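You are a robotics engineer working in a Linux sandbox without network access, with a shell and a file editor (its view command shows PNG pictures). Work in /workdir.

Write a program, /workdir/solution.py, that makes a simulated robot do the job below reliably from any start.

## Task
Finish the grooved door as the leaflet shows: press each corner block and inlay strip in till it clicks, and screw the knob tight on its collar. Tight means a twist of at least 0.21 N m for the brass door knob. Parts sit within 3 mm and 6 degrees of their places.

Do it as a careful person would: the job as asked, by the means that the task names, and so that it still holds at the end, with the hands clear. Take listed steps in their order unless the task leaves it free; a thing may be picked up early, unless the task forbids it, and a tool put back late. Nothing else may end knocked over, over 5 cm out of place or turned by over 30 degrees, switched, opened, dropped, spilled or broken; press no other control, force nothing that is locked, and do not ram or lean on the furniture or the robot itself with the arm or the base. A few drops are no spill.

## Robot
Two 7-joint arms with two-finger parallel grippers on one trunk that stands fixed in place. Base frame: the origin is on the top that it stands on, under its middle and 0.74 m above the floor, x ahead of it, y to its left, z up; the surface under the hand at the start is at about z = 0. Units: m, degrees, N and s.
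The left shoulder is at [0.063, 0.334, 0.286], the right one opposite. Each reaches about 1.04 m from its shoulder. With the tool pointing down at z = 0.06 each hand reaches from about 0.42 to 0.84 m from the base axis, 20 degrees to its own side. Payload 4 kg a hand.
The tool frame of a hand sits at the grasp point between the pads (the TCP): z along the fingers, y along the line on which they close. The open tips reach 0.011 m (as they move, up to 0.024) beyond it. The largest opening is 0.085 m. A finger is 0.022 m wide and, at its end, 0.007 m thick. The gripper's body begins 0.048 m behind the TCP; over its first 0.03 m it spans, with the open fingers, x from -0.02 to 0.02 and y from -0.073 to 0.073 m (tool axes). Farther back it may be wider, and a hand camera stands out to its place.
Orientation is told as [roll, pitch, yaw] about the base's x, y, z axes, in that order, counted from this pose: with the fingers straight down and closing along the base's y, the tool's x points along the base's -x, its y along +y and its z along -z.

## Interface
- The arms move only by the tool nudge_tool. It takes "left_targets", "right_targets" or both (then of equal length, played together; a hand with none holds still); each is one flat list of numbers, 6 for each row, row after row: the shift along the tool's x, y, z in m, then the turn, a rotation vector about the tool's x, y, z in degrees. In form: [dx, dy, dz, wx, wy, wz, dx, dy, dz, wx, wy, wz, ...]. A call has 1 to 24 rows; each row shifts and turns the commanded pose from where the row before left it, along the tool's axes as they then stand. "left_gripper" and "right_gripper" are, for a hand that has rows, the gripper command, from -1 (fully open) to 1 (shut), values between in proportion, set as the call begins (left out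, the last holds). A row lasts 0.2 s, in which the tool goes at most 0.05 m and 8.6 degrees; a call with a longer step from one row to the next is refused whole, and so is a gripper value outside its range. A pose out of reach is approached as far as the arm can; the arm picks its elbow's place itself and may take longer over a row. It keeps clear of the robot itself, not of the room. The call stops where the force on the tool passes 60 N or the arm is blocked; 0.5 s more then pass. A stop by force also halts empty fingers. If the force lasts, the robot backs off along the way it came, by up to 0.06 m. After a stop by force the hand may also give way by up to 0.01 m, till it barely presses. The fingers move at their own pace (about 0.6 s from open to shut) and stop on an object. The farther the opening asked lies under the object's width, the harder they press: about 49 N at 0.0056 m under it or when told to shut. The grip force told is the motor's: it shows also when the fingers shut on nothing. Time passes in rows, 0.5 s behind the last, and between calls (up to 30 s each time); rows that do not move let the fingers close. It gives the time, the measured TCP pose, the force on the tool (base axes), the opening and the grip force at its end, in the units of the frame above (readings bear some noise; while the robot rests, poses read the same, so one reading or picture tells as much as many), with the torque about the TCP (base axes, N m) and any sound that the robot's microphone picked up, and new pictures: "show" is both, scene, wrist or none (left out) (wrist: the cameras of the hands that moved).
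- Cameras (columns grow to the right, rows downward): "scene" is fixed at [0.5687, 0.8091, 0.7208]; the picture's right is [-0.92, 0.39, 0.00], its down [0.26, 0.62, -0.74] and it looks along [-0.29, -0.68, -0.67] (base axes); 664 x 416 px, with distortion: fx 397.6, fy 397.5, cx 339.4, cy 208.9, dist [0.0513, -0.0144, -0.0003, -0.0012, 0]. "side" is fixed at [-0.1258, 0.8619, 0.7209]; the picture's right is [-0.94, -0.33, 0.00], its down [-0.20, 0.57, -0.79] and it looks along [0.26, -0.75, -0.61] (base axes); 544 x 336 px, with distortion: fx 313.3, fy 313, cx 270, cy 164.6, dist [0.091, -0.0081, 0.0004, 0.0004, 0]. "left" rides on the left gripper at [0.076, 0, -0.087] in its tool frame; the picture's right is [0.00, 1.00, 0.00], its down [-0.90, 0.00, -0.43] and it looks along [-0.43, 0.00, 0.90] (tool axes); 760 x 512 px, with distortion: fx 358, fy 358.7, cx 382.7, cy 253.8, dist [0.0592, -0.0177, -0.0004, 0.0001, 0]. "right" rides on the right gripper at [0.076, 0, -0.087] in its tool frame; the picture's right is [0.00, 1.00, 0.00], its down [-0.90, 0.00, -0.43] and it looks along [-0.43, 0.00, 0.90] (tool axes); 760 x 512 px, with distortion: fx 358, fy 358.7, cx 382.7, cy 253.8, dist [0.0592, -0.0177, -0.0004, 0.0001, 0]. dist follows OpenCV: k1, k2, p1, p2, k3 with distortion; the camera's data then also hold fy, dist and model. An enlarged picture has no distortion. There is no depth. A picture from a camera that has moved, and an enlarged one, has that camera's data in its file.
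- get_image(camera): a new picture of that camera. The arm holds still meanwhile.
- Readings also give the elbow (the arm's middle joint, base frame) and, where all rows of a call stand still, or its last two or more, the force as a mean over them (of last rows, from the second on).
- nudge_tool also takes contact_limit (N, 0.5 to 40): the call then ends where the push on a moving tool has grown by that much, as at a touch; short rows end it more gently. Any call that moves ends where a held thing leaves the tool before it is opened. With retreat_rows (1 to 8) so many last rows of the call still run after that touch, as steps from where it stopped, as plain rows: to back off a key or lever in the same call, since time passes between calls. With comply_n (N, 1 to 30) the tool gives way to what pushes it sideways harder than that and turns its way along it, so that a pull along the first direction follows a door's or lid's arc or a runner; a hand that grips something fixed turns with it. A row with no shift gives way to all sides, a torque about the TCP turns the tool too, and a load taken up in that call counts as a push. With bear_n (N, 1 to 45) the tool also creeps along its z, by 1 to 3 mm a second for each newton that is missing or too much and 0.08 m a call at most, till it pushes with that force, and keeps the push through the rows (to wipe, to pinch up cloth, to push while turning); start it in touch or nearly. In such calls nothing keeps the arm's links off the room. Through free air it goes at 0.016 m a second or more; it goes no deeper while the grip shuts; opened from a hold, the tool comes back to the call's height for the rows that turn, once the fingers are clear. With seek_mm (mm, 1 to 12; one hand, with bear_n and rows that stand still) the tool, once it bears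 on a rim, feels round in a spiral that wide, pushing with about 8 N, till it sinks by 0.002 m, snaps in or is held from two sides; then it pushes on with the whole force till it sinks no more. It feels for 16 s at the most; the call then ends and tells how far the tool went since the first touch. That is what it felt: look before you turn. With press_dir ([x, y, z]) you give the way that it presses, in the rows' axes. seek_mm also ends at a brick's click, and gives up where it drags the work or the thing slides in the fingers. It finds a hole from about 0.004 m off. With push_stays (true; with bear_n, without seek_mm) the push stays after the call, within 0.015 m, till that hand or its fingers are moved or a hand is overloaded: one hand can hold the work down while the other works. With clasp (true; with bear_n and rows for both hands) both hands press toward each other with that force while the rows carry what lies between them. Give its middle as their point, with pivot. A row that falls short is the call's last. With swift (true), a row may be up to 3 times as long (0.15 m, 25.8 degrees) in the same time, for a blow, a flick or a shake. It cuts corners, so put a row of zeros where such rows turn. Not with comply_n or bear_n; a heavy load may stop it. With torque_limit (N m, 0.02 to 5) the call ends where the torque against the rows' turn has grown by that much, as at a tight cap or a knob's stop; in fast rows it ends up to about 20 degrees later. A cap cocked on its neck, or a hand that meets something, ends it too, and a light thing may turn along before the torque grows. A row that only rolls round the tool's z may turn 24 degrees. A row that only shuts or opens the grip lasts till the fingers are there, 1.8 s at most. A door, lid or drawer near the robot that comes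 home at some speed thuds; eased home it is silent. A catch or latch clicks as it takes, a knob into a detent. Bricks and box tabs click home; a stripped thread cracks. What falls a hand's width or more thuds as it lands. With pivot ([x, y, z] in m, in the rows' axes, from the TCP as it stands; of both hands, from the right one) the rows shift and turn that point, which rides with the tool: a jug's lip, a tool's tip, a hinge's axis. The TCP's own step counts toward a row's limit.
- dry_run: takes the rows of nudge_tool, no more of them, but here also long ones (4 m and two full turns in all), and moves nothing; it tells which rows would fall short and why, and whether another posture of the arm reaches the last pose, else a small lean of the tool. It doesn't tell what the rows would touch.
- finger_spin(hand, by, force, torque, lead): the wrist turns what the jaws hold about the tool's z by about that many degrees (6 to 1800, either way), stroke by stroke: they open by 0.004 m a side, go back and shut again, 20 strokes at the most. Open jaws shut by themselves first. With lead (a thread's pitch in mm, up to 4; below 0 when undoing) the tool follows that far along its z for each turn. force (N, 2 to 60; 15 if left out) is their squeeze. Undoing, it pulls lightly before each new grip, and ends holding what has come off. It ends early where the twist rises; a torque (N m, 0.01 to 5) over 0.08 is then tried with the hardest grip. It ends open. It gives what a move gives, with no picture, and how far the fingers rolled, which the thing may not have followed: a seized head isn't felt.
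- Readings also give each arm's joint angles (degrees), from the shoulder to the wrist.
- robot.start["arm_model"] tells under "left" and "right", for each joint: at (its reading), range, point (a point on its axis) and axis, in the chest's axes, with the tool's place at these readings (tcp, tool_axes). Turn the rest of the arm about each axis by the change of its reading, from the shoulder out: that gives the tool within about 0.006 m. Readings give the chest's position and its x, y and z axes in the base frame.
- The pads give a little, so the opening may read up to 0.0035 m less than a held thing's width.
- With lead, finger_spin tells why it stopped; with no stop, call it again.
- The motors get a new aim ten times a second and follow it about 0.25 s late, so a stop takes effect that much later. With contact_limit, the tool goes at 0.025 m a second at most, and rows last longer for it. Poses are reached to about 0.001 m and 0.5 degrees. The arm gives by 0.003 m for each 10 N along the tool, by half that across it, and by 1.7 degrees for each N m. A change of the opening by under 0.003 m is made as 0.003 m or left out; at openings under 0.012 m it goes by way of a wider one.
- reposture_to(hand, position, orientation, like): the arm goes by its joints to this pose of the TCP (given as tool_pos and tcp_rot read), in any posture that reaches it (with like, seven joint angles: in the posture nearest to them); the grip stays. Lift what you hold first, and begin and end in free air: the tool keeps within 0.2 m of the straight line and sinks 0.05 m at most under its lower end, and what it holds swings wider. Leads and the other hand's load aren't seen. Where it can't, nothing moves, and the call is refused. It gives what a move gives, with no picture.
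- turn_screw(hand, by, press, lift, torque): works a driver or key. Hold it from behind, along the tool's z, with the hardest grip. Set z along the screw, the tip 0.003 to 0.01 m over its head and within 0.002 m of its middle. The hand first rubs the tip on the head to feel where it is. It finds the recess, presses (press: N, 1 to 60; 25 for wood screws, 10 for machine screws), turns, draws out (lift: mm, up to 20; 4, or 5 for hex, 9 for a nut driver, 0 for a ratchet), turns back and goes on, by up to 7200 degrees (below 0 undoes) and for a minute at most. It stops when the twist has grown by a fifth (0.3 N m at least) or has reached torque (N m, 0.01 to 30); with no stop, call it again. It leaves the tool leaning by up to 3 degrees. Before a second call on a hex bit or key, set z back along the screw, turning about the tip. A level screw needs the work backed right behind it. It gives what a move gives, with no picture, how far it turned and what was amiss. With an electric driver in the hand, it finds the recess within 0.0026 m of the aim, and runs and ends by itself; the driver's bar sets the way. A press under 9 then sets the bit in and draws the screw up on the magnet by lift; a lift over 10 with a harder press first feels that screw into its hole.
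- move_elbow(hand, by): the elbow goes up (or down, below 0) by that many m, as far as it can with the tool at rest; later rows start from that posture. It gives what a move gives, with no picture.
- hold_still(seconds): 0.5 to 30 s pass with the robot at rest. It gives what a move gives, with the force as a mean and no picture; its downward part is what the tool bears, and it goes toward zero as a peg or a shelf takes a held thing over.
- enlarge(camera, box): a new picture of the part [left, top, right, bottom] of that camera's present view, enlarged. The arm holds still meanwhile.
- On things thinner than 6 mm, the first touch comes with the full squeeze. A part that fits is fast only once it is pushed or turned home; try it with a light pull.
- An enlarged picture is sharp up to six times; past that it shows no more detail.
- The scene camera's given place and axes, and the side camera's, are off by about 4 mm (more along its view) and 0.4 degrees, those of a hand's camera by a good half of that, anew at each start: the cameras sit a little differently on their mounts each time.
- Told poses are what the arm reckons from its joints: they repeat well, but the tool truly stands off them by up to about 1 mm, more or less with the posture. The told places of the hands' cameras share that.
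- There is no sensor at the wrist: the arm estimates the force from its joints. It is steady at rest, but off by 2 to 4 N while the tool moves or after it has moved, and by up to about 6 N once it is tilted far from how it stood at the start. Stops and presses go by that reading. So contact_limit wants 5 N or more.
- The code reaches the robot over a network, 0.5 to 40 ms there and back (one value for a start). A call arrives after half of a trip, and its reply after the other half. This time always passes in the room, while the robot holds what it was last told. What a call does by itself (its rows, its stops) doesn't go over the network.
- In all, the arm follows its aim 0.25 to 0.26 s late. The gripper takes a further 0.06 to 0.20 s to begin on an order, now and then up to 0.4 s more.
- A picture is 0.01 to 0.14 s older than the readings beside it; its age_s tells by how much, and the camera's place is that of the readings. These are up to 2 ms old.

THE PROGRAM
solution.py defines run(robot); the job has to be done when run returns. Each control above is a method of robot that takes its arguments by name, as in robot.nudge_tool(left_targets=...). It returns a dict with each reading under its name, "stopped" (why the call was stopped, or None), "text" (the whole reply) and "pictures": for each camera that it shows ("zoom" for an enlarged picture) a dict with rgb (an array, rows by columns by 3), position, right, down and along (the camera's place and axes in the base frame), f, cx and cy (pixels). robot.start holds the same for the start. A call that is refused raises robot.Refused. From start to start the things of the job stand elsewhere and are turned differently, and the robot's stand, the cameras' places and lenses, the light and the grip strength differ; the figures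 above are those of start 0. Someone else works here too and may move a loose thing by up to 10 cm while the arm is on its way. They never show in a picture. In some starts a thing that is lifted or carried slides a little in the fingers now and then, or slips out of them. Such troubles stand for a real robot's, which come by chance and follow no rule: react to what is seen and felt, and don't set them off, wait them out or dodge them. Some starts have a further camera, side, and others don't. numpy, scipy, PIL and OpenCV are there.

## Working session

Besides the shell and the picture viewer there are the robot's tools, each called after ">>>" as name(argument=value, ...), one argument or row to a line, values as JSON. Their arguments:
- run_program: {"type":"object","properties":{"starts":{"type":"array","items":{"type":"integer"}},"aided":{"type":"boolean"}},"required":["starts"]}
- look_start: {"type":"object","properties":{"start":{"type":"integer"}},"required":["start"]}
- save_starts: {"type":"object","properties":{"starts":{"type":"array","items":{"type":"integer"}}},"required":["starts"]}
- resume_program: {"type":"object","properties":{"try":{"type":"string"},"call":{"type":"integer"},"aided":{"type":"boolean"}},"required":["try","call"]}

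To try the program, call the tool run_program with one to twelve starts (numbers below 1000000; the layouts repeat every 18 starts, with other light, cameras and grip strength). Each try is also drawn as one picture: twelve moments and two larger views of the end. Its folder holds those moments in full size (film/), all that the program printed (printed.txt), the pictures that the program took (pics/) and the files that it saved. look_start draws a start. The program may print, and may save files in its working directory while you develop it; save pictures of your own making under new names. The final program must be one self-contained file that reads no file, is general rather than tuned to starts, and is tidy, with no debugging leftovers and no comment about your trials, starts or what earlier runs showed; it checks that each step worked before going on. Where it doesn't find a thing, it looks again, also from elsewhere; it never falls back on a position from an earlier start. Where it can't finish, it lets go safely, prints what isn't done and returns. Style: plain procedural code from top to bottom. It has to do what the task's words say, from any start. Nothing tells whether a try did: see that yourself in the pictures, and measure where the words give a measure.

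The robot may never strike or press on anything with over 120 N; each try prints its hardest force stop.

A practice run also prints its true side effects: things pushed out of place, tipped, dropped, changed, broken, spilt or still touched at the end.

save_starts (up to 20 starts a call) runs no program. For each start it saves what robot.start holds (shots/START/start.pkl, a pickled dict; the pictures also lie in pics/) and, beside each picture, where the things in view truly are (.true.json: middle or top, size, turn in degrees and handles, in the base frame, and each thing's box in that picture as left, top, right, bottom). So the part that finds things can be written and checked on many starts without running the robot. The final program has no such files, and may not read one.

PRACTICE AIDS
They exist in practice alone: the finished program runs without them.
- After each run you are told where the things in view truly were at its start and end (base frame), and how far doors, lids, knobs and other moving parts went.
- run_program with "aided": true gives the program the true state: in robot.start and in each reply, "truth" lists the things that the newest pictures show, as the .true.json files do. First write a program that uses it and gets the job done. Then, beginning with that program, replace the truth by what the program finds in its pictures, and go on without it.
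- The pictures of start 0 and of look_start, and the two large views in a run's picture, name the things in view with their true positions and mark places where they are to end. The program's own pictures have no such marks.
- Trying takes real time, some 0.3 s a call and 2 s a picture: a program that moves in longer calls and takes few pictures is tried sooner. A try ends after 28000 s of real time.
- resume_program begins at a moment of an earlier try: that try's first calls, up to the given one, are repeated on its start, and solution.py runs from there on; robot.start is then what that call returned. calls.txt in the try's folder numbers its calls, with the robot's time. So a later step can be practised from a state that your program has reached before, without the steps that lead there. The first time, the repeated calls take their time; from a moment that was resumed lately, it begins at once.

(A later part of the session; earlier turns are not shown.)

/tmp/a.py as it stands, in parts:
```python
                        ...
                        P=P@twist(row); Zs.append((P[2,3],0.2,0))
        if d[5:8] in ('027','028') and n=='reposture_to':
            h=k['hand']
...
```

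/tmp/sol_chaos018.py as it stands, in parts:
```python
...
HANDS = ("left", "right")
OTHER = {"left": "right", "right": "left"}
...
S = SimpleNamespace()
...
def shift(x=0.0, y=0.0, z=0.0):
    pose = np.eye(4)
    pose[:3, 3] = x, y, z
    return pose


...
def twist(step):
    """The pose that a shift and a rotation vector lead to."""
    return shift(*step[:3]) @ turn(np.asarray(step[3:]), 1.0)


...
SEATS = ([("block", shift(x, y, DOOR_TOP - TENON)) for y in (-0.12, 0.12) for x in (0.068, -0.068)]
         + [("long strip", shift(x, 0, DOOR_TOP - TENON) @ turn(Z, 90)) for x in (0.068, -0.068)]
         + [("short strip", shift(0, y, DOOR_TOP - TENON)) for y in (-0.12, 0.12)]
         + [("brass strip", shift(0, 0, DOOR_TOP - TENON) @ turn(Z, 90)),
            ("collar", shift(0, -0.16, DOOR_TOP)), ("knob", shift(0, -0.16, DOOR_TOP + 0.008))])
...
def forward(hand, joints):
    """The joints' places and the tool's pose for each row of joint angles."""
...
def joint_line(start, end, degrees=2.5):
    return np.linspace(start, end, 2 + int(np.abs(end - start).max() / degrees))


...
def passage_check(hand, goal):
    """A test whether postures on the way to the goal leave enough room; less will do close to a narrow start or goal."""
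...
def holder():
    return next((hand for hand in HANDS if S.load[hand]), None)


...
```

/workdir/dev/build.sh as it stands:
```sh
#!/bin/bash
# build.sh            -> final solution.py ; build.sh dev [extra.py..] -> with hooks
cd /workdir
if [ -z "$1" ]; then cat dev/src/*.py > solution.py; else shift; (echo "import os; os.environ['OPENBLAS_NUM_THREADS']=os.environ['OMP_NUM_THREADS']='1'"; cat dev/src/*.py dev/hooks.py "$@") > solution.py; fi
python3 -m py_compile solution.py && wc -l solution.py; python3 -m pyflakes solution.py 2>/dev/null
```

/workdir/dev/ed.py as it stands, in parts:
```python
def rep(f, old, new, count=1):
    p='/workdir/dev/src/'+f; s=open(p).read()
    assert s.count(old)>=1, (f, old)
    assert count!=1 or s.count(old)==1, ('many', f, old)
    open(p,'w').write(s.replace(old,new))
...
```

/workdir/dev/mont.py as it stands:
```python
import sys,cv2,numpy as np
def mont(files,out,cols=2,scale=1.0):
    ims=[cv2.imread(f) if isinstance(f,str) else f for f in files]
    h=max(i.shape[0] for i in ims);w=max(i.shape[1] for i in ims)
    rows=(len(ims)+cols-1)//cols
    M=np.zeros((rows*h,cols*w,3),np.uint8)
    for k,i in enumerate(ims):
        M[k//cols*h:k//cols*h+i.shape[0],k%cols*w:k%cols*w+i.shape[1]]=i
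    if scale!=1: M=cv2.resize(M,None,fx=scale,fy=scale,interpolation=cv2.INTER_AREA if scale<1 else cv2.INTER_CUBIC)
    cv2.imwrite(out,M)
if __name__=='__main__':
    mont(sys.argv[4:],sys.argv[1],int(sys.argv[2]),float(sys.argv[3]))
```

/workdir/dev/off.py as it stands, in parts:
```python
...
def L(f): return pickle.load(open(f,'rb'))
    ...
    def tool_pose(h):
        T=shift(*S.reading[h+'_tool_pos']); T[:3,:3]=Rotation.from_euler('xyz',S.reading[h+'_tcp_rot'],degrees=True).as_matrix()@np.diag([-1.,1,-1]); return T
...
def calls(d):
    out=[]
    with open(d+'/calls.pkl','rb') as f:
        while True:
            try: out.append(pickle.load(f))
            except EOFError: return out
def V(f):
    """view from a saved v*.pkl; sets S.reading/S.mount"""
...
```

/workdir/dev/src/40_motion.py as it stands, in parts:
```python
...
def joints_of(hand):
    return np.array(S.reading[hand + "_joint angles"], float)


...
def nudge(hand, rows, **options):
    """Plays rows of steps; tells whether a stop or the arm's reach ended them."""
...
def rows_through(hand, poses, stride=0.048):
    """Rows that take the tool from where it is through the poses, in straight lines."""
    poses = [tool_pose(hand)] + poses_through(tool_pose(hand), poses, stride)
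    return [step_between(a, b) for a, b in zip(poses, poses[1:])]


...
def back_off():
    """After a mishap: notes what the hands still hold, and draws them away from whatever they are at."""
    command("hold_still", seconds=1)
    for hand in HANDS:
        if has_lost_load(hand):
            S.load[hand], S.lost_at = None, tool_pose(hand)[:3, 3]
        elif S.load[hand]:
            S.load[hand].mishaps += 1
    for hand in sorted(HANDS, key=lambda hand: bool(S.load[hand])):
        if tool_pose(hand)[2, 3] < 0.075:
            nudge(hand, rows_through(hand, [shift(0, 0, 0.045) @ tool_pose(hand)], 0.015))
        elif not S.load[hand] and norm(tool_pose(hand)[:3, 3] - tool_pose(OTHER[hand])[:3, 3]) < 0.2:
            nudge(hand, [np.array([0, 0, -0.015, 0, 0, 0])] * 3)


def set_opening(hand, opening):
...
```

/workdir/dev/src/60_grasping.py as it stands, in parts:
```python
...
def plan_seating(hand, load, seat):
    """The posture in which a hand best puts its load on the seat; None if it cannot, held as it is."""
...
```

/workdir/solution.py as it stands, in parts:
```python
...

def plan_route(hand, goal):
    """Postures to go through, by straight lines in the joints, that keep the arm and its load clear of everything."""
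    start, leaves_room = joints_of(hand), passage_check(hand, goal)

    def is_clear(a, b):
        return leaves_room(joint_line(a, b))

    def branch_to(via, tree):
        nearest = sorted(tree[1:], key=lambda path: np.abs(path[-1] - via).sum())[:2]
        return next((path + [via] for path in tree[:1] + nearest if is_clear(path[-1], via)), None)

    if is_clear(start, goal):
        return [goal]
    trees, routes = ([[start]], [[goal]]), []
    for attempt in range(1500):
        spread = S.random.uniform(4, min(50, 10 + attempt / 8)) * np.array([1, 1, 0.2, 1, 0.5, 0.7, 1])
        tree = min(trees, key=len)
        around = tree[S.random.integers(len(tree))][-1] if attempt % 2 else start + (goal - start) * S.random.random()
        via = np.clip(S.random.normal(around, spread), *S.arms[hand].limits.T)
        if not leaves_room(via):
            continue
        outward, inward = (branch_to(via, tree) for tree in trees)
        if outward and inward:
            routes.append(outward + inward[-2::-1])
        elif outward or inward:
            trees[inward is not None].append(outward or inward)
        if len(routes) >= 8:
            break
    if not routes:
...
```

```bash
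cd /workdir; cat dev/src/55_*
```

```text
# ---------------------------------------------------------------- looking

def lens_at(hand, pose):
    """What a hand's camera would see with the tool at a pose."""
    camera = pose @ S.mount[hand]
    return SimpleNamespace(**{**vars(S.lens[hand]), "camera": camera, "eye": camera[:3, 3]})


def look(hand, points=None, margin=0.015):
    """A picture from a hand's camera; enlarged round the points if any are given."""
    if points is not None:
        lens = lens_at(hand, tool_pose(hand))
        pixels, depth = project(lens, points)
        size = np.array(lens.rgb.shape[1::-1], float)
        border = margin * lens.focal[0] / np.median(depth)
        low, high = np.clip(pixels.min(0) - border, 0, size), np.clip(pixels.max(0) + border, 0, size)
        half = size / 2 * max(((high - low) / size).max(), 0.2)
        if half[0] < 0.4 * size[0]:
            middle = np.clip((low + high) / 2, half, size - half)
            corners = [int(value) for value in np.r_[middle - half, middle + half]]
            return make_view(S.robot.enlarge(camera=hand, box=corners)["pictures"]["zoom"], hand)
    return make_view(S.robot.get_image(camera=hand)["pictures"][hand], hand)


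def corners_of(part):
    return place(part.pose, SHAPES[part.kind].corners)


def calibrate_camera(hand):
    """Finds where the camera really sits on the hand from how it sees the open fingers."""
    a, tip = opening_of(hand) / 2, tip_depth(opening_of(hand))
    outline = [(side * x, z) for side in (-1, 1) for x, z in ((0.0109, tip - 0.0372), (0.0109, tip - 0.0021), (0.0088, tip))]
    pads = make_shape(*[np.array([(x, side * y, z) for x, z in outline for y in ys])
                        for side in (-1, 1) for ys in ((a, a + 0.0015), (a + 0.0015, a + 0.0066))])
    view = look(hand)
    view.blockers = []
    result = best_fit(pads, [view.tool @ shift(0, 0, z) for z in (-0.004, 0, 0.004)], [view],
                      [0.003] * 3 + [0.01] * 3, [0.002, 0.001, 5e-4, 2e-4, 1e-4], view.tool)
    if result.share > 0.45:
        S.mount[hand] = inv(result.pose) @ view.camera


def camera_pose(hand, eye, yaw, pitch):
    """The tool pose that puts the camera at the eye; the pitch tips the camera's view back towards straight down."""
    axes = turn(Z, yaw) @ turn(Y, pitch) @ DOWN
    return shift(*(eye - place(axes, S.mount[hand][:3, 3]))) @ axes


def reach_cost(hand, point):
    """Prefers the nearer arm, and the one that is at work already."""
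    return 2 * norm((point - S.arms[hand].points[0])[:2]) + 0.3 * (not is_parked(OTHER[hand]))


def plan_look(target, nearest, yaws, variety=0):
    """The posture in which an empty hand's camera best sees the target, from as near as there is room; or None.

    The tool is turned to one of the yaws, by preference to an early one; variety leaves more of the choice to chance.
    """
    for distance in nearest + np.array([0, 0.07, 0.14, 0.21]):
        choices = []
        for hand, (rank, yaw), (slant, pitch) in product(HANDS, enumerate(yaws), ((20, 0), (15, 20), (35, 0), (0, 15), (45, -15))):
            eye = target + place(turn(Z, yaw) @ turn(Y, -slant), [0, 0, distance])
            if S.load[hand] or hidden(S.leaflet + MAST + trunks(), target[None] + 0.01 * Z, eye, 0.005)[0]:
                continue
            posture = best_posture(hand, [camera_pose(hand, eye, yaw, pitch)], finger_spheres(WIDEST), TRAVEL_FLOOR)
            if posture:
                posture.cost += 0.15 * (rank // 2) + 0.02 * abs(slant - 20) + reach_cost(hand, target) + variety * S.random.random()
                choices.append(posture)
        if choices:
            return cheapest(choices)


def take_view(posture):
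    """Takes a camera to its post, with the fingers out of its sight; tells whose it is."""
    go_alone(posture)
    set_opening(posture.hand, WIDEST)
    return posture.hand


def table_cells():
    xs, ys = (np.arange(low + 0.04, high - 0.03, 0.025) for low, high in (TABLE_X, TABLE_Y))
    cells = place(S.door, box(xs, ys, [0.01]))
    return cells[distance_to(S.leaflet + MAST + trunks(), cells) > 0.015]


def cells_seen(lens, cells, blockers):
    seen = in_picture(lens, project(lens, cells)[0], 25) & (norm(cells - lens.eye, axis=1) < 1.3 * lens.eye[2])
    seen[seen] = ~hidden(blockers + S.leaflet, cells[seen], lens.eye, 0.005)
    return seen


def look_over(cells, weights, height):
    """Pictures from above that together show the cells, as far as their weights make it worth while."""
    fingers = [solid(piece) for piece in finger_pieces(WIDEST)]
    choices = []
    for _ in range(200):
        eye = cells[S.random.choice(len(cells), p=weights / weights.sum())] + [*S.random.normal(0, 0.04, 2), height]
        hand = "left" if eye[1] + S.random.normal(0, 0.04) > S.door[1, 3] / 2 else "right"
        pose = camera_pose(hand, eye, S.random.uniform(0, 360), S.random.choice([5, 15]))
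        posture = best_posture(hand, [pose], finger_spheres(WIDEST), TRAVEL_FLOOR)
        if posture and posture.cost < 2.5 and not S.load[hand]:
            posture.seen = cells_seen(lens_at(hand, pose), cells, moved(pose, fingers) + MAST + trunks())
            choices.append(posture)
    plan, wanted = [], weights.copy()
    while choices and len(plan) < 12:
        posture = max(choices, key=lambda choice: wanted @ choice.seen / (4 + choice.cost))
        if wanted @ posture.seen < 0.015 * weights.sum():
            break
        plan.append(posture)
        wanted[posture.seen] *= 0.05
    views = []
    for posture in sorted(plan, key=lambda posture: (is_parked(posture.hand), posture.hand, posture.joints[6])):
        try:
            if S.mount[take_view(posture)] is CAMERA_MOUNT:
                calibrate_camera(posture.hand)
            views.append(look(posture.hand))
        except Trouble:
            back_off()
    return views


def locate_door():
    """Finds the door in pictures of all cameras, if need be from higher up; gives the views used."""
    views = []
    for attempt in range(4):
        if attempt:
            hand = HANDS[attempt % 2]
            move(hand, shift(-0.06, 0, max(0.0, 0.4 - tool_pose(hand)[2, 3])) @ tool_pose(hand))
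        views += [look(name) if name in HANDS else make_view(S.robot.get_image(camera=name)["pictures"][name])
                  for name in S.robot.start["pictures"]]
        S.door = find_door(views)
        if S.door is not None:
            return views
    raise Trouble("the door was not found")


def locate_leaflet(views, margin):
    """Finds the leaflet, or finds it better, and notes the room that it takes; tells whether the views show it."""
    pose = find_leaflet(views, S.leaflet_pose)
    if pose is not None:
        S.leaflet_pose, S.leaflet = pose, moved(pose, [LEAFLET_BODY - [0, 0, 0, margin]])
    return pose is not None


def survey():
    """Looks over the table until the leaflet, the boards and all parts that are still needed are found."""
    views = []
    for attempt in range(3):
        cells = table_cells()
        weights = 0.1 ** (sum(cells_seen(view, cells, view.blockers).astype(float) for view in views) + np.zeros(len(cells)))
        if S.leaflet_pose is not None:
            weights[cdist(cells, place(S.leaflet_pose, LEAFLET_FACE[:2])).min(1) < 0.08] *= 8
        views += look_over(cells, weights, 0.4 - 0.05 * attempt)
        if not views:
            continue
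        S.door = fit(DOOR, S.door, views, [0.008, 0.008, 0, 0, 0, 1.5], [0.004, 0.002, 0.001]).pose
        has_leaflet = locate_leaflet(views, 0.001)
        S.boards = find_boards(views)
        S.loose, S.hunches = find_parts(views, table_area())
        if has_leaflet and len(S.boards) == len(BOARDS) and len(S.loose) + S.done == len(SEATS):
            return


def search_near(point):
    """Looks anew at the loose parts round a place."""
    cells = table_cells()
    cells = cells[norm((cells - point)[:, :2], axis=1) < 0.16]
    views = look_over(cells, np.ones(len(cells)), 0.33) if len(cells) else []
    if views:
        table, farther = table_area(), [part for part in S.loose if norm((middle_of(part) - point)[:2]) > 0.14]
        found, S.hunches = find_parts(views, np.clip(point[:2, None] + [-0.26, 0.26], table[:, :1], table[:, 1:]), farther)
        S.loose = found + farther


def examine(part):
    """Takes a close look at a roughly known part; tells whether it is there, and then notes just how it lies.

    A part that is hard to make out, is propped up or has given trouble before is looked at from the other side as well.
    """
    def identify(views):
        kinds = ("block", "knob") if part.kind in ("block", "knob") else (part.kind,)
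        return max((recognise(kind, part, views) for kind in kinds), key=lambda result: result.score)

    turns = (90, 270, 60, 240, 120, 300, 30, 210, 150, 330, 0, 180) if part.kind in STRIP_LENGTH else range(0, 360, 45)
    post = plan_look(middle_of(part), 0.21, part.yaw + np.array(turns), min(part.failures - 1 + times_missed(part), 3))
    if not post:
        return False
    view = look(take_view(post), corners_of(part), 0.025)
    found = identify([view])
    if found.share > 0.3 and (found.share < 0.58 or found.propped or part.failures > 1):
        part.seen = middle_of(found)
        opposite = plan_look(part.seen, 0.21, heading(view.tool[:3, 0]) + np.array([0, 20, -20, 45, -45, 90, -90]))
        if opposite:
            both = identify([view, look(take_view(opposite), corners_of(found), 0.025)])
            found = both if both.share > 0.5 or found.propped else found
    if found.share < 0.5:
        return False
    part.kind, part.pose, part.propped = found.kind, found.pose, found.propped
    part.view, part.seen, part.merit = view, middle_of(found), 1.0
    return True


def find(kind, near):
    """A loose part of a kind, closely examined: one that lies on the door, or else the nearest to a place.

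    A part that has gone missing might lie in the way, so it is looked for first.
    """
    def rank(part):
        on_door = distance_to(moved(S.door, [DOOR_SLAB]), spine_of(part) * [1, 1, 0]).min() < 0.001
        return norm(middle_of(part) - near) + part.failures - 3 * on_door

    surveyed = False
    for _ in range(16):
        if S.lost_at is not None:
            point, S.lost_at = S.lost_at, None
            search_near(point)
        known = sorted((part for part in S.loose if part.kind == kind), key=rank)
        hunches = [part for part in S.hunches if part.kind == kind] if len(known) < still_needed(kind) else []
        if len(known) < still_needed(kind) and not hunches and not surveyed:
            survey()
            surveyed = True
            continue
        if not hunches + known:
            break
        part = (hunches + known)[0]
        part.failures += 1
        is_there = examine(part)
        S.loose, S.hunches = ([other for other in parts if other is not part] for parts in (S.loose, S.hunches))
        if is_there:
            S.loose = [part] + [other for other in S.loose if norm(middle_of(other) - middle_of(part)) > 0.0105]
            if part.kind == kind:
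                return part
        else:
            S.not_there.append(part)
            S.lost_at = middle_of(part) if part.merit > SURE else None
    raise Trouble("no %s was found" % kind)
```

```bash
cd /workdir; sed -i "s/n=='reposture_to':/n=='reposture_to' and prev is not None:/" /tmp/a.py; time python3 /tmp/a.py 2>&1 | tail -50
```

```text
017_start56 546 left [ 0.193 -0.28   0.096] self 0.299 (-3,11) mast 0.167 other 0.017  the other arm; short by 0.024 m
017_start56 562 left [ 0.187 -0.347  0.112] self 0.308 (-4,11) mast 0.169 other 0.012  the other arm; short by 0.013 m
017_start56 576 left [ 0.196 -0.358  0.088] self 0.313 (-4,11) mast 0.158 other 0.020  the other arm; short by 0.026 m
017_start56 591 left [ 0.192 -0.325  0.102] self 0.303 (-4,11) mast 0.174 other 0.009  the other arm; short by 0.015 m
017_start56 606 left [ 0.187 -0.373  0.075] self 0.319 (-4,11) mast 0.134 other 0.011  the other arm; short by 0.008 m
017_start56 616 left [ 0.182 -0.374  0.065] self 0.318 (-4,11) mast 0.056 other -0.011  the other arm; short by 0.017 m
017_start63 430 left [ 0.148 -0.125  0.062] self 0.244 (3,11) mast 0.055 other 0.028  the other arm; short by 0.025 m
017_start63 431 left [ 0.113 -0.087  0.058] self 0.236 (3,10) mast 0.004 other 0.096  the robot's body; short by 0.01
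017_start63 432 left [0.13  0.034 0.083] self 0.183 (3,7) mast -0.002 other 0.191  the robot's body; short by 0.02
029_start231 142 right [ 0.088 -0.256  0.034] self -0.010 (8,0) mast 0.136 other 0.450  the robot's body; short by 0.00
029_start231 147 right [ 0.11  -0.262  0.038] self -0.004 (8,0) mast 0.122 other 0.448  the robot's body; short by 0.01
0.1 0.402 of it repost 0.056
0.13 0.227 of it repost 0.040
0.15 0.143 of it repost 0.025
0.18 0.074 of it repost 0.015
0.2 0.044 of it repost 0.010
0.25 0.010 of it repost 0.001
real	0m4.648s
user	0m4.388s
sys	0m0.177s
```

```bash
cd /workdir; grep -n "TROUBLE\|would meet" runs/029_start231/log.txt | cut -c1-260 | head -30; cat dev/lg.sh
```

```text
18:[64 #40]  X move_through TROUBLE chaos
57:[176 #104]  X move_through TROUBLE chaos
70:[222 #121]   X pick_up TROUBLE the block is no longer where it was
82:[270 #143]   ! nudge_tool: ["right hand out of reach, approached as far as the arm can: row 3 (row 3: the arm would meet the robot's body; short by 0.004 m and 0.0 degrees)"]
83:[270 #143]   X move_through TROUBLE the right hand was stopped on its way
85:[272 #145]   ! nudge_tool: ["right hand out of reach, approached as far as the arm can: row 1 (row 1: the arm would meet the robot's body; short by 0.011 m and 0.0 degrees)"]
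91:[281 #147]   X command TROUBLE reposture_to was refused: it found no way there; nothing moved
92:[282 #148]   ! nudge_tool: ["right hand out of reach, approached as far as the arm can: row 2 (row 2: the arm would meet the robot's body; short by 0.011 m and 7.0 degrees)"]
93:[282 #148]   X move_through TROUBLE the right hand was stopped on its way
95:[284 #150]   ! nudge_tool: ["right hand out of reach, approached as far as the arm can: row 1 (row 1: the arm would meet the robot's body; short by 0.011 m and 0.0 degrees)"]
99:[296 #151]   ! nudge_tool: ["right hand out of reach, approached as far as the arm can: row 1 (row 1: the arm would meet the robot's body; short by 0.006 m and 7.0 degrees)"]
100:[296 #151]   X move_through TROUBLE the right hand was stopped on its way
102:[298 #153]   ! nudge_tool: ["right hand out of reach, approached as far as the arm can: row 1 (row 1: the arm would meet the robot's body; short by 0.015 m and 0.0 degrees)"]
106:[307 #154]   ! nudge_tool: ["right hand out of reach, approached as far as the arm can: row 1 (row 1: the arm would meet the robot's body; short by 0.005 m and 8.0 degrees)"]
107:[307 #154]   X move_through TROUBLE the right hand was stopped on its way
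109:[310 #156]   ! nudge_tool: ["right hand out of reach, approached as far as the arm can: row 1 (row 1: the arm would meet the robot's body; short by 0.011 m and 0.0 degrees)"]
113:[310 #156]   X command TROUBLE reposture_to was refused: it found no way there; nothing moved
114:[319 #157]   ! nudge_tool: ["right hand out of reach, approached as far as the arm can: row 1 (row 1: the arm would meet the robot's body; short by 0.007 m and 7.0 degrees)"]
115:[319 #157]   X move_through TROUBLE the right hand was stopped on its way
117:[322 #159]   ! nudge_tool: ["right hand out of reach, approached as far as the arm can: row 1 (row 1: the arm would meet the robot's body; short by 0.011 m and 0.0 degrees)"]
136:[373 #182]   X move_through TROUBLE the right hand was stopped on its way
232:[601 #349]  X move_through TROUBLE chaos
376:[924 #598]   X move_through TROUBLE chaos
400:[1008 #638]   X move_through TROUBLE the right hand was stopped on its way
469:[1148 #759]  X move_through TROUBLE chaos
519:[1269 #849]  X move_through TROUBLE chaos
552:[1352 #910]  X move_through TROUBLE chaos
#!/bin/bash
# lg.sh run from to : compact log between sim times
awk -v a=${2:-0} -v b=${3:-99999} '{t=substr($1,2)+0; if (t>=a && t<=b) print}' $1/log.txt | grep -v -e "\['head pan, tilt: [^']*'\]$" -e '< recognise' -e '> fetch' -e '> find' -e '< find' -e '> pick_up' -e '< pick_up' -e 'the force on the tool changed' -e '< press ->' -e '< insert' | sed -e 's/  */ /g' -e 's/; the commanded pose.*//' -e 's/merit=[0-9.]*//' -e 's/kind=//g' -e 's/pose=//g' | cut -c1-${W:-175}
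```

```bash
cd /workdir; W=260 dev/lg.sh runs/029_start231 220 380 | cut -c1-260; W=260 dev/lg.sh runs/029_start231 995 1020
```

```text
[222 #121] X pick_up TROUBLE the block is no longer where it was
[222 #121] > back_off
[225 #123] > fit_part block P([ -68. -120. 12.]|[0. 0. 0.])
[227 #124] < take_posture right [ 22.7355 17.9262 19.65 125.1884 -3.8 54.2854 14.3645] -> None 
[230 #125] < take_posture right [-15.229 7.1523 0. 120.8769 0. 51.9708 0.229 ] -> None 
[242 #129] < examine -> True {block P([ 67.6 -262.4 15.8]|[-179.8 0.1 18. ]) } v37 (cpu 2.9)
[242 #129] < plan_grasp -> {hand=right joints=[ 7. 49. -30. 133. 11. 48. 150.] cost=18.5606 gap=0.0128 load={block grip=P([ 7.1 0. 23.1]|[ 0. 45. -180.])} opening=0.0280}
[267 #140] < feel_towards -> 0.0005 P([ 88.1 -256.1 26.7]|[ 179.8 -45.5 -161.9]) F[0.6, 2.4, 1.6] w0.0278 
[269 #142] < close_on -> None P([ 88.1 -256.1 26.7]|[ 179.8 -45.5 -162. ]) F[0.5, 2.3, 1.4] w0.0241 
[270 #143] ! nudge_tool: ["right hand out of reach, approached as far as the arm can: row 3 (row 3: the arm would meet the robot's body; short by 0.004 m and 0.0 degrees)"]
[270 #143] X move_through TROUBLE the right hand was stopped on its way
[270 #143] > back_off
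[272 #145] ! nudge_tool: ["right hand out of reach, approached as far as the arm can: row 1 (row 1: the arm would meet the robot's body; short by 0.011 m and 0.0 degrees)"]
[272 #145] > fit_part block P([ -68. -120. 12.]|[0. 0. 0.])
[272 #146] < see_load -> P([ 68.5 -262.7 23.7]|[-179.5 -0. 19. ]) grip change [ 0.14 0.43 -0.73 0.15 0.56 -0.86] share 0.78 n 103 v39 
[272 #146] > set_down
[272 #146] < plan_laying -> {hand=right joints=[141. 39. 15. 141. 26. 40. 13.] cost=20.6680 gap=0.0189} (cpu 6.9)
[281 #147] < take_posture right [ 1.5791 52.5966 -40.6701 137.4422 28.2043 42.5558 111.6031] -> None 
[281 #147] X command TROUBLE reposture_to was refused: it found no way there; nothing moved
[282 #148] ! nudge_tool: ["right hand out of reach, approached as far as the arm can: row 2 (row 2: the arm would meet the robot's body; short by 0.011 m and 7.0 degrees)"]
[282 #148] X move_through TROUBLE the right hand was stopped on its way
[282 #148] > back_off
[284 #150] ! nudge_tool: ["right hand out of reach, approached as far as the arm can: row 1 (row 1: the arm would meet the robot's body; short by 0.011 m and 0.0 degrees)"]
[284 #150] > fit_part block P([ -68. -120. 12.]|[0. 0. 0.])
[284 #150] > set_down
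[284 #150] < plan_laying -> {hand=right joints=[ 56. 39. 0. 135. -27. 50. -4.] cost=23.5481 gap=0.0189} (cpu 10.9)
[296 #151] ! nudge_tool: ["right hand out of reach, approached as far as the arm can: row 1 (row 1: the arm would meet the robot's body; short by 0.006 m and 7.0 degrees)"]
[296 #151] X move_through TROUBLE the right hand was stopped on its way
[296 #151] > back_off
[298 #153] ! nudge_tool: ["right hand out of reach, approached as far as the arm can: row 1 (row 1: the arm would meet the robot's body; short by 0.015 m and 0.0 degrees)"]
[298 #153] > fit_part block P([ -68. -120. 12.]|[0. 0. 0.])
[298 #153] > set_down
[298 #153] < plan_laying -> {hand=right joints=[ 23. 39. 0. 137. -29. 48. -3.] cost=24.5236 gap=0.0189} (cpu 8.7)
[307 #154] ! nudge_tool: ["right hand out of reach, approached as far as the arm can: row 1 (row 1: the arm would meet the robot's body; short by 0.005 m and 8.0 degrees)"]
[307 #154] X move_through TROUBLE the right hand was stopped on its way
[307 #154] > back_off
[310 #156] ! nudge_tool: ["right hand out of reach, approached as far as the arm can: row 1 (row 1: the arm would meet the robot's body; short by 0.011 m and 0.0 degrees)"]
[310 #156] > fit_part block P([ -68. -120. 12.]|[0. 0. 0.])
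[310 #156] > set_down
[310 #156] < plan_laying -> {hand=right joints=[135. 50. -45. 137. 45. 67. -30.] cost=24.2527 gap=0.0189} (cpu 9.0)
[310 #156] X command TROUBLE reposture_to was refused: it found no way there; nothing moved
[319 #157] ! nudge_tool: ["right hand out of reach, approached as far as the arm can: row 1 (row 1: the arm would meet the robot's body; short by 0.007 m and 7.0 degrees)"]
[319 #157] X move_through TROUBLE the right hand was stopped on its way
[319 #157] > back_off
[322 #159] ! nudge_tool: ["right hand out of reach, approached as far as the arm can: row 1 (row 1: the arm would meet the robot's body; short by 0.011 m and 0.0 degrees)"]
[322 #159] > fit_part block P([ -68. -120. 12.]|[0. 0. 0.])
[322 #159] > set_down
[322 #159] < plan_laying -> {hand=right joints=[135. 39. 15. 142. 31. 38. 11.] cost=23.5840 gap=0.0190} (cpu 8.3)
[334 #160] < take_posture right [ 55.2421 44.0887 -18.9064 138.7859 29.6079 43.7066 71.7554] -> None 
[336 #161] < take_posture right [ 94.9917 41.7632 -1.9532 140.5709 30.4647 41.0613 41.3419] -> None 
[338 #162] < take_posture right [134.7414 39.4376 15. 142.356 31.3214 38.416 10.9283] -> None 
[341 #164] < feel_towards -> 0.0004 P([ 122.5 -179.5 33.3]|[179.7 44.5 162.3]) F[1.4, -2.6, 0.6] w0.0241 
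[348 #169] < examine -> True {block P([ 130.7 -182.8 11.9]|[89.9 0.1 72.6]) } v40 (cpu 4.7)
[348 #169] < plan_grasp -> {hand=right joints=[-11. 49. -30. 126. -3. 48. 147.] cost=8.9091 gap=0.0446 load={block grip=P([ 7.1 -0. 32.7]|[-135. 0. 90.])} opening=0.0380}
[362 #176] < feel_towards -> 0.0005 P([ 156.9 -190.8 30.7]|[-179.5 -45. 162.2]) F[-0.8, 0.8, -0.8] w0.0385 
[364 #178] < close_on -> None P([ 157.2 -191. 30.6]|[-179.4 -45. 162.2]) F[-1.0, -0.3, 0.0] w0.0241 
[366 #181] < see_load -> P([ 130.7 -182.8 70.6]|[90.1 0. 72.5]) grip change [-0.52 0.01 -0.37 0.02 0.14 0.1 ] share 0.83 n 102 v42 
[366 #181] > set_down
[366 #181] < plan_laying -> {hand=right joints=[ 15. 45. 0. 113. 22. 65. 12.] cost=8.7070 gap=0.0126} (cpu 5.3)
[373 #182] ! nudge_tool: ['stopped in row 5 (right hand): the held thing left the tool
[373 #182] X move_through TROUBLE the right hand was stopped on its way
[373 #182] > back_off
[375 #183] > fit_part block P([ -68. -120. 12.]|[0. 0. 0.])
[375 #183] > search_near [ 0.1708 -0.1962 0.091 ]
[1004 #634] < feel_towards -> 0.0008 P([ 560.4 -224.2 25.9]|[-179.8 -0.1 91.6]) F[0.2, -1.2, -0.8] w0.0296 
[1006 #636] < close_on -> None P([ 560.2 -224.2 26. ]|[-179.8 -0.1 91.6]) F[0.7, -1.1, -0.7] w0.0159 
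[1008 #638] ! nudge_tool: ['stopped in row 2 (right hand): the held thing left the tool
[1008 #638] X move_through TROUBLE the right hand was stopped on its way
[1008 #638] > back_off
[1009 #639] > fit_part short strip P([ 0. 120. 12.]|[0. 0. 0.])
[1009 #639] > search_near [ 0.5599 -0.2241 0.0829]
[1018 #646] < examine -> True {short strip P([ 560.8 -263.5 6. ]|[90.5 -0.5 85.8]) } v120 
[1018 #646] < plan_grasp -> {hand=right joints=[ 2. 42. 0. 92. -1. 47. 84.] cost=6.0542 gap=0.0677 load={short strip grip=P([43.5 -8. 20.4]|[-90. 0. 0.])} opening=0.0300}
```

```bash
cd /workdir; cat > /tmp/b.py <<'E'
exec(open('/workdir/dev/off.py').read())
R=[]
for d in sorted(glob.glob('runs/02[78]_start*')):
    C=calls(d); prev=None; cur=None
    for i,(n,k,r) in enumerate(C):
        if 't' not in r: continue
        if prev is not None:
            for h in HANDS:
                held=0.009<prev[h+'_grip_width']<0.036 and prev[h+'_gripper_force']>10
                zs=None
                if held and n=='nudge_tool' and h+'_targets' in k and 'torque_limit' not in k and len(k[h+'_targets'])>30:
                    S.reading=prev; P=tool_pose(h); zs=[P[2,3]]
                    for row in np.reshape(k[h+'_targets'],(-1,6)):
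                        P=P@twist(row); zs.append(P[2,3])
                if held and n=='reposture_to' and k['hand']==h: zs=[prev[h+'_tool_pos'][2],r[h+'_tool_pos'][2]]
                if zs:
                    if cur and cur['last']==i-1 and cur['h']==h: cur['zs']+=zs; cur['last']=i; cur['t1']=r['t']
                    else:
                        cur=dict(d=d,h=h,zs=list(zs),last=i,i=i,t0=prev['t'],t1=r['t'],w=prev[h+'_grip_width']); R.append(cur)
        prev=r
print(len(R))
ex=np.array([max(c['zs'])-max(c['zs'][0],c['zs'][-1]) for c in R]); top=np.array([max(c['zs']) for c in R]); ends=np.array([max(c['zs'][0],c['zs'][-1]) for c in R])
print('excess>.03',(ex>.03).sum(),'>.06',(ex>.06).sum(),'>.1',(ex>.1).sum(),'ends>.15',(ends>.15).sum(),'ends>.2',(ends>.2).sum(),'top>.15',(top>.15).sum(),'top>.2',(top>.2).sum())
for c,e in zip(R,ex):
    if max(c['zs'])>0.2: print(c['d'][5:],c['i'],c['h'],'%.3f'%c['w'],'z %.2f %.2f %.2f'%(c['zs'][0],max(c['zs']),c['zs'][-1]),'%.0f s'%(c['t1']-c['t0']))
E
python3 /tmp/b.py | head -70
```

```text
609
excess>.03 94 >.06 48 >.1 21 ends>.15 119 ends>.2 42 top>.15 196 top>.2 82
027_start200 42 right 0.024 z 0.09 0.40 0.12 6 s
027_start200 289 left 0.016 z 0.08 0.25 0.25 4 s
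027_start200 302 right 0.012 z 0.27 0.27 0.12 4 s
027_start200 410 right 0.012 z 0.21 0.21 0.12 3 s
027_start201 122 right 0.024 z 0.09 0.29 0.12 5 s
027_start201 355 right 0.016 z 0.08 0.22 0.13 9 s
027_start202 143 right 0.024 z 0.09 0.22 0.12 4 s
027_start202 180 right 0.024 z 0.09 0.29 0.12 6 s
027_start202 220 right 0.016 z 0.09 0.31 0.25 5 s
027_start202 234 left 0.012 z 0.25 0.25 0.12 2 s
027_start202 353 left 0.012 z 0.18 0.23 0.13 6 s
027_start202 422 left 0.012 z 0.21 0.21 0.12 5 s
027_start202 522 right 0.033 z 0.08 0.21 0.12 3 s
027_start203 349 left 0.016 z 0.08 0.26 0.26 3 s
027_start203 362 right 0.012 z 0.26 0.26 0.12 4 s
027_start204 180 right 0.024 z 0.09 0.35 0.12 7 s
027_start204 265 left 0.016 z 0.08 0.22 0.15 15 s
027_start204 368 left 0.016 z 0.08 0.20 0.20 2 s
027_start205 260 right 0.012 z 0.15 0.20 0.07 4 s
027_start205 320 right 0.016 z 0.08 0.23 0.23 5 s
027_start205 334 left 0.012 z 0.23 0.23 0.12 8 s
027_start205 432 right 0.016 z 0.08 0.21 0.21 6 s
027_start205 446 left 0.012 z 0.21 0.21 0.12 4 s
027_start207 120 right 0.024 z 0.09 0.27 0.12 5 s
027_start207 213 right 0.012 z 0.18 0.21 0.12 4 s
027_start207 380 right 0.012 z 0.16 0.21 0.12 5 s
027_start207 431 left 0.016 z 0.08 0.23 0.23 4 s
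027_start207 444 right 0.012 z 0.24 0.24 0.12 3 s
027_start208 127 right 0.024 z 0.09 0.36 0.12 5 s
027_start208 288 left 0.012 z 0.22 0.22 0.07 2 s
027_start208 368 left 0.016 z 0.08 0.22 0.22 3 s
027_start208 381 right 0.012 z 0.22 0.22 0.12 5 s
027_start208 422 left 0.016 z 0.08 0.27 0.24 12 s
027_start208 438 right 0.012 z 0.24 0.24 0.12 4 s
027_start209 307 left 0.016 z 0.08 0.24 0.24 12 s
027_start82 38 right 0.024 z 0.09 0.23 0.12 3 s
027_start82 118 right 0.024 z 0.09 0.29 0.12 5 s
027_start82 199 left 0.016 z 0.08 0.24 0.24 2 s
027_start82 212 right 0.012 z 0.24 0.24 0.12 3 s
027_start82 288 left 0.016 z 0.08 0.22 0.18 8 s
027_start82 351 right 0.016 z 0.09 0.20 0.20 6 s
027_start93 119 right 0.024 z 0.08 0.24 0.07 18 s
027_start93 412 right 0.016 z 0.08 0.21 0.14 16 s
027_start93 464 right 0.016 z 0.08 0.21 0.15 5 s
027_start93 500 right 0.012 z 0.08 0.23 0.17 8 s
028_start210 126 right 0.024 z 0.09 0.22 0.12 5 s
028_start210 171 right 0.024 z 0.09 0.23 0.14 6 s
028_start211 241 left 0.016 z 0.08 0.28 0.19 9 s
028_start211 255 right 0.012 z 0.21 0.21 0.12 3 s
028_start211 302 right 0.016 z 0.08 0.23 0.17 14 s
028_start211 356 right 0.016 z 0.08 0.23 0.14 3 s
028_start212 166 right 0.024 z 0.09 0.47 0.14 6 s
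028_start212 342 right 0.016 z 0.08 0.25 0.16 8 s
028_start213 80 left 0.024 z 0.09 0.21 0.12 3 s
028_start213 121 right 0.024 z 0.09 0.25 0.12 4 s
028_start213 181 right 0.024 z 0.09 0.23 0.07 8 s
028_start213 328 left 0.016 z 0.08 0.23 0.23 4 s
028_start213 341 right 0.012 z 0.24 0.24 0.12 4 s
028_start214 374 left 0.016 z 0.08 0.22 0.22 9 s
028_start214 388 right 0.012 z 0.23 0.23 0.12 2 s
028_start215 123 right 0.024 z 0.09 0.22 0.12 4 s
028_start215 918 left 0.016 z 0.08 0.26 0.26 3 s
028_start215 931 right 0.012 z 0.26 0.26 0.12 6 s
028_start215 1043 left 0.016 z 0.08 0.21 0.14 13 s
028_start216 339 left 0.016 z 0.08 0.28 0.28 6 s
028_start216 546 left 0.016 z 0.08 0.24 0.24 5 s
028_start216 559 right 0.012 z 0.25 0.25 0.12 4 s
028_start217 325 right 0.016 z 0.08 0.21 0.21 7 s
```

```bash
cd /workdir; cat dev/ed.py dev/par.sh; cp -r dev/src dev/src_029
cat > /tmp/e.py <<'E'
exec(open('/workdir/dev/ed.py').read())
rep('30_arms.py', '''    """Postures to go through, by straight lines in the joints, that keep the arm and its load clear of everything."""
    start, leaves_room = joints_of(hand), passage_check(hand, goal)

    def is_clear(a, b):
        return leaves_room(joint_line(a, b))

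    def branch_to(via, tree):
        nearest = sorted(tree[1:], key=lambda path: np.abs(path[-1] - via).sum())[:2]
        return next((path + [via] for path in tree[:1] + nearest if is_clear(path[-1], via)), None)

    if is_clear(start, goal):
        return [goal]
    trees, routes = ([[start]], [[goal]]), []
    for attempt in range(1500):
''', '''    """Postures to go through, by straight lines in the joints, that keep the arm clear of everything and its load low."""
    start, leaves_room = joints_of(hand), passage_check(hand, goal)
    ceiling = highest_point(hand, [start, goal]) + (0.04 if S.load[hand] else np.inf)

    def is_clear(postures):
        return highest_point(hand, postures) < ceiling and leaves_room(postures)

    def branch_to(via, tree):
        nearest = sorted(tree[1:], key=lambda path: np.abs(path[-1] - via).sum())[:2]
        return next((path + [via] for path in tree[:1] + nearest if is_clear(joint_line(path[-1], via))), None)

    if is_clear(joint_line(start, goal)):
        return [goal]
    trees, routes = ([[start]], [[goal]]), []
    for attempt in range(1500):
        ceiling += 0.0003
''')
rep('30_arms.py', '''        if not leaves_room(via):
''', '''        if not is_clear(via):
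''')
rep('30_arms.py', '''def plan_route(hand, goal):''', '''def highest_point(hand, postures):
    return forward(hand, postures)[1][:, 2, 3].max()


def plan_route(hand, goal):''')
rep('40_motion.py', '''        if tool_pose(hand)[2, 3] < 0.075:
            nudge(hand, rows_through(hand, [shift(0, 0, 0.045) @ tool_pose(hand)], 0.015))
        elif not S.load[hand] and norm(tool_pose(hand)[:3, 3] - tool_pose(OTHER[hand])[:3, 3]) < 0.2:
            nudge''', '''        if tool_pose(hand)[2, 3] < 0.075:
            hemmed_in = nudge(hand, rows_through(hand, [shift(0, 0, 0.045) @ tool_pose(hand)], 0.015))
        else:
            hemmed_in = not S.load[hand] and norm(tool_pose(hand)[:3, 3] - tool_pose(OTHER[hand])[:3, 3]) < 0.2
        if hemmed_in:
            nudge''')
E
python3 /tmp/e.py
cat > dev/troute.py <<'E'
exec(open('/workdir/dev/off.py').read())
new=plan_route
src=open('/workdir/dev/src_029/30_arms.py').read(); exec(src[src.index('def plan_route'):]); old=plan_route
ds=sorted(glob.glob('/workdir/runs/028_start*'))[int(sys.argv[1])::2]
T=[]
for d in ds:
    last=None
    for f in sorted(glob.glob(d+'/v*.pkl')):
        x=L(f)
        if x['tag']!='fit_part' or not x['S']['load'] or not any(x['S']['load'].values()): continue
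        v=V(f); h=holder()
        S.lens={k:S.lens[k] for k in HANDS}
        p=plan_seating(h,S.load[h],SEATS[S.done][1])
        if not p: continue
        o=OTHER[h]; S.reading=dict(S.reading); S.reading[o+'_joint angles']=S.parking[o].joints
        row=[]
        for fn in (old,new):
            t=time.process_time()
            try: r=[joints_of(h)]+fn(h,p.joints)
            except Trouble: row+=[9,0,0,time.process_time()-t]; continue
            row+=[highest_point(h,np.vstack([joint_line(a,b) for a,b in zip(r,r[1:])])),sum(np.abs(np.diff(r,axis=0)).max(1)),len(r),time.process_time()-t]
        T.append(row)
        if row[0]>0.17 or row[7]>2: print(d[-3:],S.done,S.load[h].kind,'old z %.2f deg %.0f n %d cpu %.1f | new z %.2f deg %.0f n %d cpu %.1f'%tuple(row),flush=True)
print(len(T),np.mean(T,0))
E
time dev/par.sh dev/troute.py
```

```text
def rep(f, old, new, count=1):
    p='/workdir/dev/src/'+f; s=open(p).read()
    assert s.count(old)>=1, (f, old)
    assert count!=1 or s.count(old)==1, ('many', f, old)
    open(p,'w').write(s.replace(old,new))
def redef(f, name, new):
    """replace a top-level function"""
    import re
    p='/workdir/dev/src/'+f; s=open(p).read()
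    i=s.index('def %s('%name); i=s.index('\ndef %s('%name)+1
    m=re.search(r'\n\n\n(?=\S)', s[i:]); j=i+m.start() if m else len(s.rstrip('\n'))
    open(p,'w').write(s[:i]+new.strip('\n')+s[j:] if new.strip() else s[:i]+s[j+3:])
#!/bin/bash
export OMP_NUM_THREADS=1 OPENBLAS_NUM_THREADS=1; cd /workdir; s=$1; shift
(python3 $s 0 "$@" > /tmp/a.txt 2>&1 &  python3 $s 1 "$@" > /tmp/b.txt 2>&1; wait); cat /tmp/a.txt /tmp/b.txt
210 2 block old z 0.28 deg 69 n 4 cpu 0.3 | new z 0.17 deg 73 n 3 cpu 0.4
210 3 block old z 0.25 deg 88 n 3 cpu 0.1 | new z 0.15 deg 79 n 3 cpu 0.1
210 5 long strip old z 0.17 deg 64 n 2 cpu 0.0 | new z 0.17 deg 64 n 2 cpu 0.0
210 7 short strip old z 0.19 deg 244 n 2 cpu 0.0 | new z 0.19 deg 244 n 2 cpu 0.0
210 8 brass strip old z 0.18 deg 61 n 2 cpu 0.0 | new z 0.18 deg 61 n 2 cpu 0.0
212 3 block old z 0.17 deg 74 n 3 cpu 0.2 | new z 0.21 deg 97 n 3 cpu 0.5
212 6 short strip old z 0.19 deg 85 n 2 cpu 0.0 | new z 0.19 deg 85 n 2 cpu 0.0
212 7 short strip old z 0.17 deg 118 n 2 cpu 0.0 | new z 0.17 deg 118 n 2 cpu 0.0
212 8 brass strip old z 0.20 deg 50 n 3 cpu 0.0 | new z 0.15 deg 52 n 3 cpu 0.0
212 9 collar old z 0.18 deg 49 n 3 cpu 0.1 | new z 0.14 deg 51 n 3 cpu 0.1
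214 2 block old z 0.24 deg 86 n 3 cpu 0.1 | new z 0.13 deg 86 n 4 cpu 0.2
214 3 block old z 0.27 deg 100 n 4 cpu 0.2 | new z 0.13 deg 86 n 4 cpu 0.1
214 7 short strip old z 0.23 deg 63 n 2 cpu 0.0 | new z 0.23 deg 63 n 2 cpu 0.0
214 8 brass strip old z 0.20 deg 144 n 3 cpu 0.1 | new z 0.16 deg 144 n 3 cpu 0.1
216 2 block old z 0.17 deg 119 n 4 cpu 0.2 | new z 0.13 deg 102 n 4 cpu 0.2
216 6 short strip old z 0.25 deg 129 n 3 cpu 0.1 | new z 0.15 deg 129 n 3 cpu 0.2
216 7 short strip old z 0.18 deg 125 n 2 cpu 0.0 | new z 0.18 deg 125 n 2 cpu 0.0
216 8 brass strip old z 0.25 deg 51 n 2 cpu 0.0 | new z 0.25 deg 51 n 2 cpu 0.0
218 2 block old z 0.19 deg 74 n 3 cpu 0.1 | new z 0.14 deg 84 n 3 cpu 0.3
218 5 long strip old z 0.18 deg 54 n 3 cpu 0.1 | new z 0.13 deg 48 n 3 cpu 0.1
218 8 brass strip old z 0.23 deg 40 n 2 cpu 0.0 | new z 0.23 deg 40 n 2 cpu 0.0
220 0 block old z 0.17 deg 56 n 4 cpu 0.2 | new z 0.17 deg 79 n 3 cpu 0.2
220 2 block old z 0.20 deg 76 n 3 cpu 0.5 | new z 0.17 deg 82 n 4 cpu 0.5
220 6 short strip old z 0.20 deg 98 n 4 cpu 0.1 | new z 0.19 deg 91 n 3 cpu 0.5
220 7 short strip old z 0.25 deg 52 n 2 cpu 0.0 | new z 0.25 deg 52 n 2 cpu 0.0
68 [ 0.164  68.8621  2.8088  0.0831  0.1522 70.0081  2.7794  0.1164]
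211 2 block old z 0.18 deg 70 n 3 cpu 0.1 | new z 0.12 deg 70 n 3 cpu 0.1
211 3 block old z 0.22 deg 56 n 3 cpu 0.1 | new z 0.17 deg 44 n 3 cpu 0.2
211 5 long strip old z 0.21 deg 113 n 2 cpu 0.0 | new z 0.21 deg 113 n 2 cpu 0.0
213 1 block old z 0.21 deg 54 n 3 cpu 0.0 | new z 0.13 deg 37 n 3 cpu 0.1
213 4 long strip old z 0.24 deg 60 n 2 cpu 0.0 | new z 0.24 deg 60 n 2 cpu 0.0
213 8 brass strip old z 0.19 deg 54 n 2 cpu 0.0 | new z 0.19 deg 54 n 2 cpu 0.0
215 2 block old z 0.30 deg 64 n 3 cpu 0.2 | new z 0.15 deg 69 n 4 cpu 0.3
215 3 block old z 0.18 deg 135 n 4 cpu 0.1 | new z 0.17 deg 112 n 4 cpu 0.1
215 5 long strip old z 0.18 deg 49 n 2 cpu 0.0 | new z 0.18 deg 49 n 2 cpu 0.0
215 6 short strip old z 0.26 deg 80 n 2 cpu 0.0 | new z 0.26 deg 80 n 2 cpu 0.0
215 8 brass strip old z 0.17 deg 49 n 3 cpu 0.0 | new z 0.14 deg 50 n 3 cpu 0.1
217 3 block old z 0.33 deg 111 n 4 cpu 0.3 | new z 0.23 deg 60 n 4 cpu 0.7
217 7 short strip old z 0.22 deg 108 n 2 cpu 0.0 | new z 0.22 deg 108 n 2 cpu 0.0
217 8 brass strip old z 0.28 deg 129 n 2 cpu 0.0 | new z 0.28 deg 129 n 2 cpu 0.0
219 4 long strip old z 0.18 deg 34 n 2 cpu 0.0 | new z 0.18 deg 34 n 2 cpu 0.0
219 6 short strip old z 0.19 deg 54 n 3 cpu 0.1 | new z 0.19 deg 56 n 3 cpu 0.1
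219 8 brass strip old z 0.18 deg 69 n 2 cpu 0.0 | new z 0.18 deg 69 n 2 cpu 0.0
221 2 block old z 0.27 deg 100 n 3 cpu 0.1 | new z 0.13 deg 100 n 3 cpu 0.1
63 [ 0.1611 64.0809  2.746   0.0686  0.1525 62.1473  2.746   0.0971]
real	0m26.413s
user	0m31.886s
sys	0m4.138s
```

```bash
cd /workdir; dev/build.sh dev; du -sh runs/* | awk '{split($2,a,"/"); split(a[2],b,"_"); v=$1; m=(v ~ /G/)? v*1024 : (v ~ /M/)? v+0 : 0; s[b[1]]+=m} END {for (k in s) print k, s[k]}' | sort; du -sh runs/028_start210/* | sort -h | tail -4; du -sh /tmp 2>/dev/null
```

```text
2125 solution.py
002 27
003 51
004 12
005 30
006 26
007 161
008 275
009 10.9
010 306
011 93
012 876
014 253
015 359
016 5010.6
017 16026.4
018 7479
019 4.7
020 4.9
021 4.7
022 4.5
023 6075.6
024 3.9
025 3.9
026 3.9
027 3188
028 4804.6
029 5227
548K	runs/028_start210/v007.pkl
1.2M	runs/028_start210/calls.pkl
1.4M	runs/028_start210/film.png
3.2M	runs/028_start210/film
12M	/tmp
```

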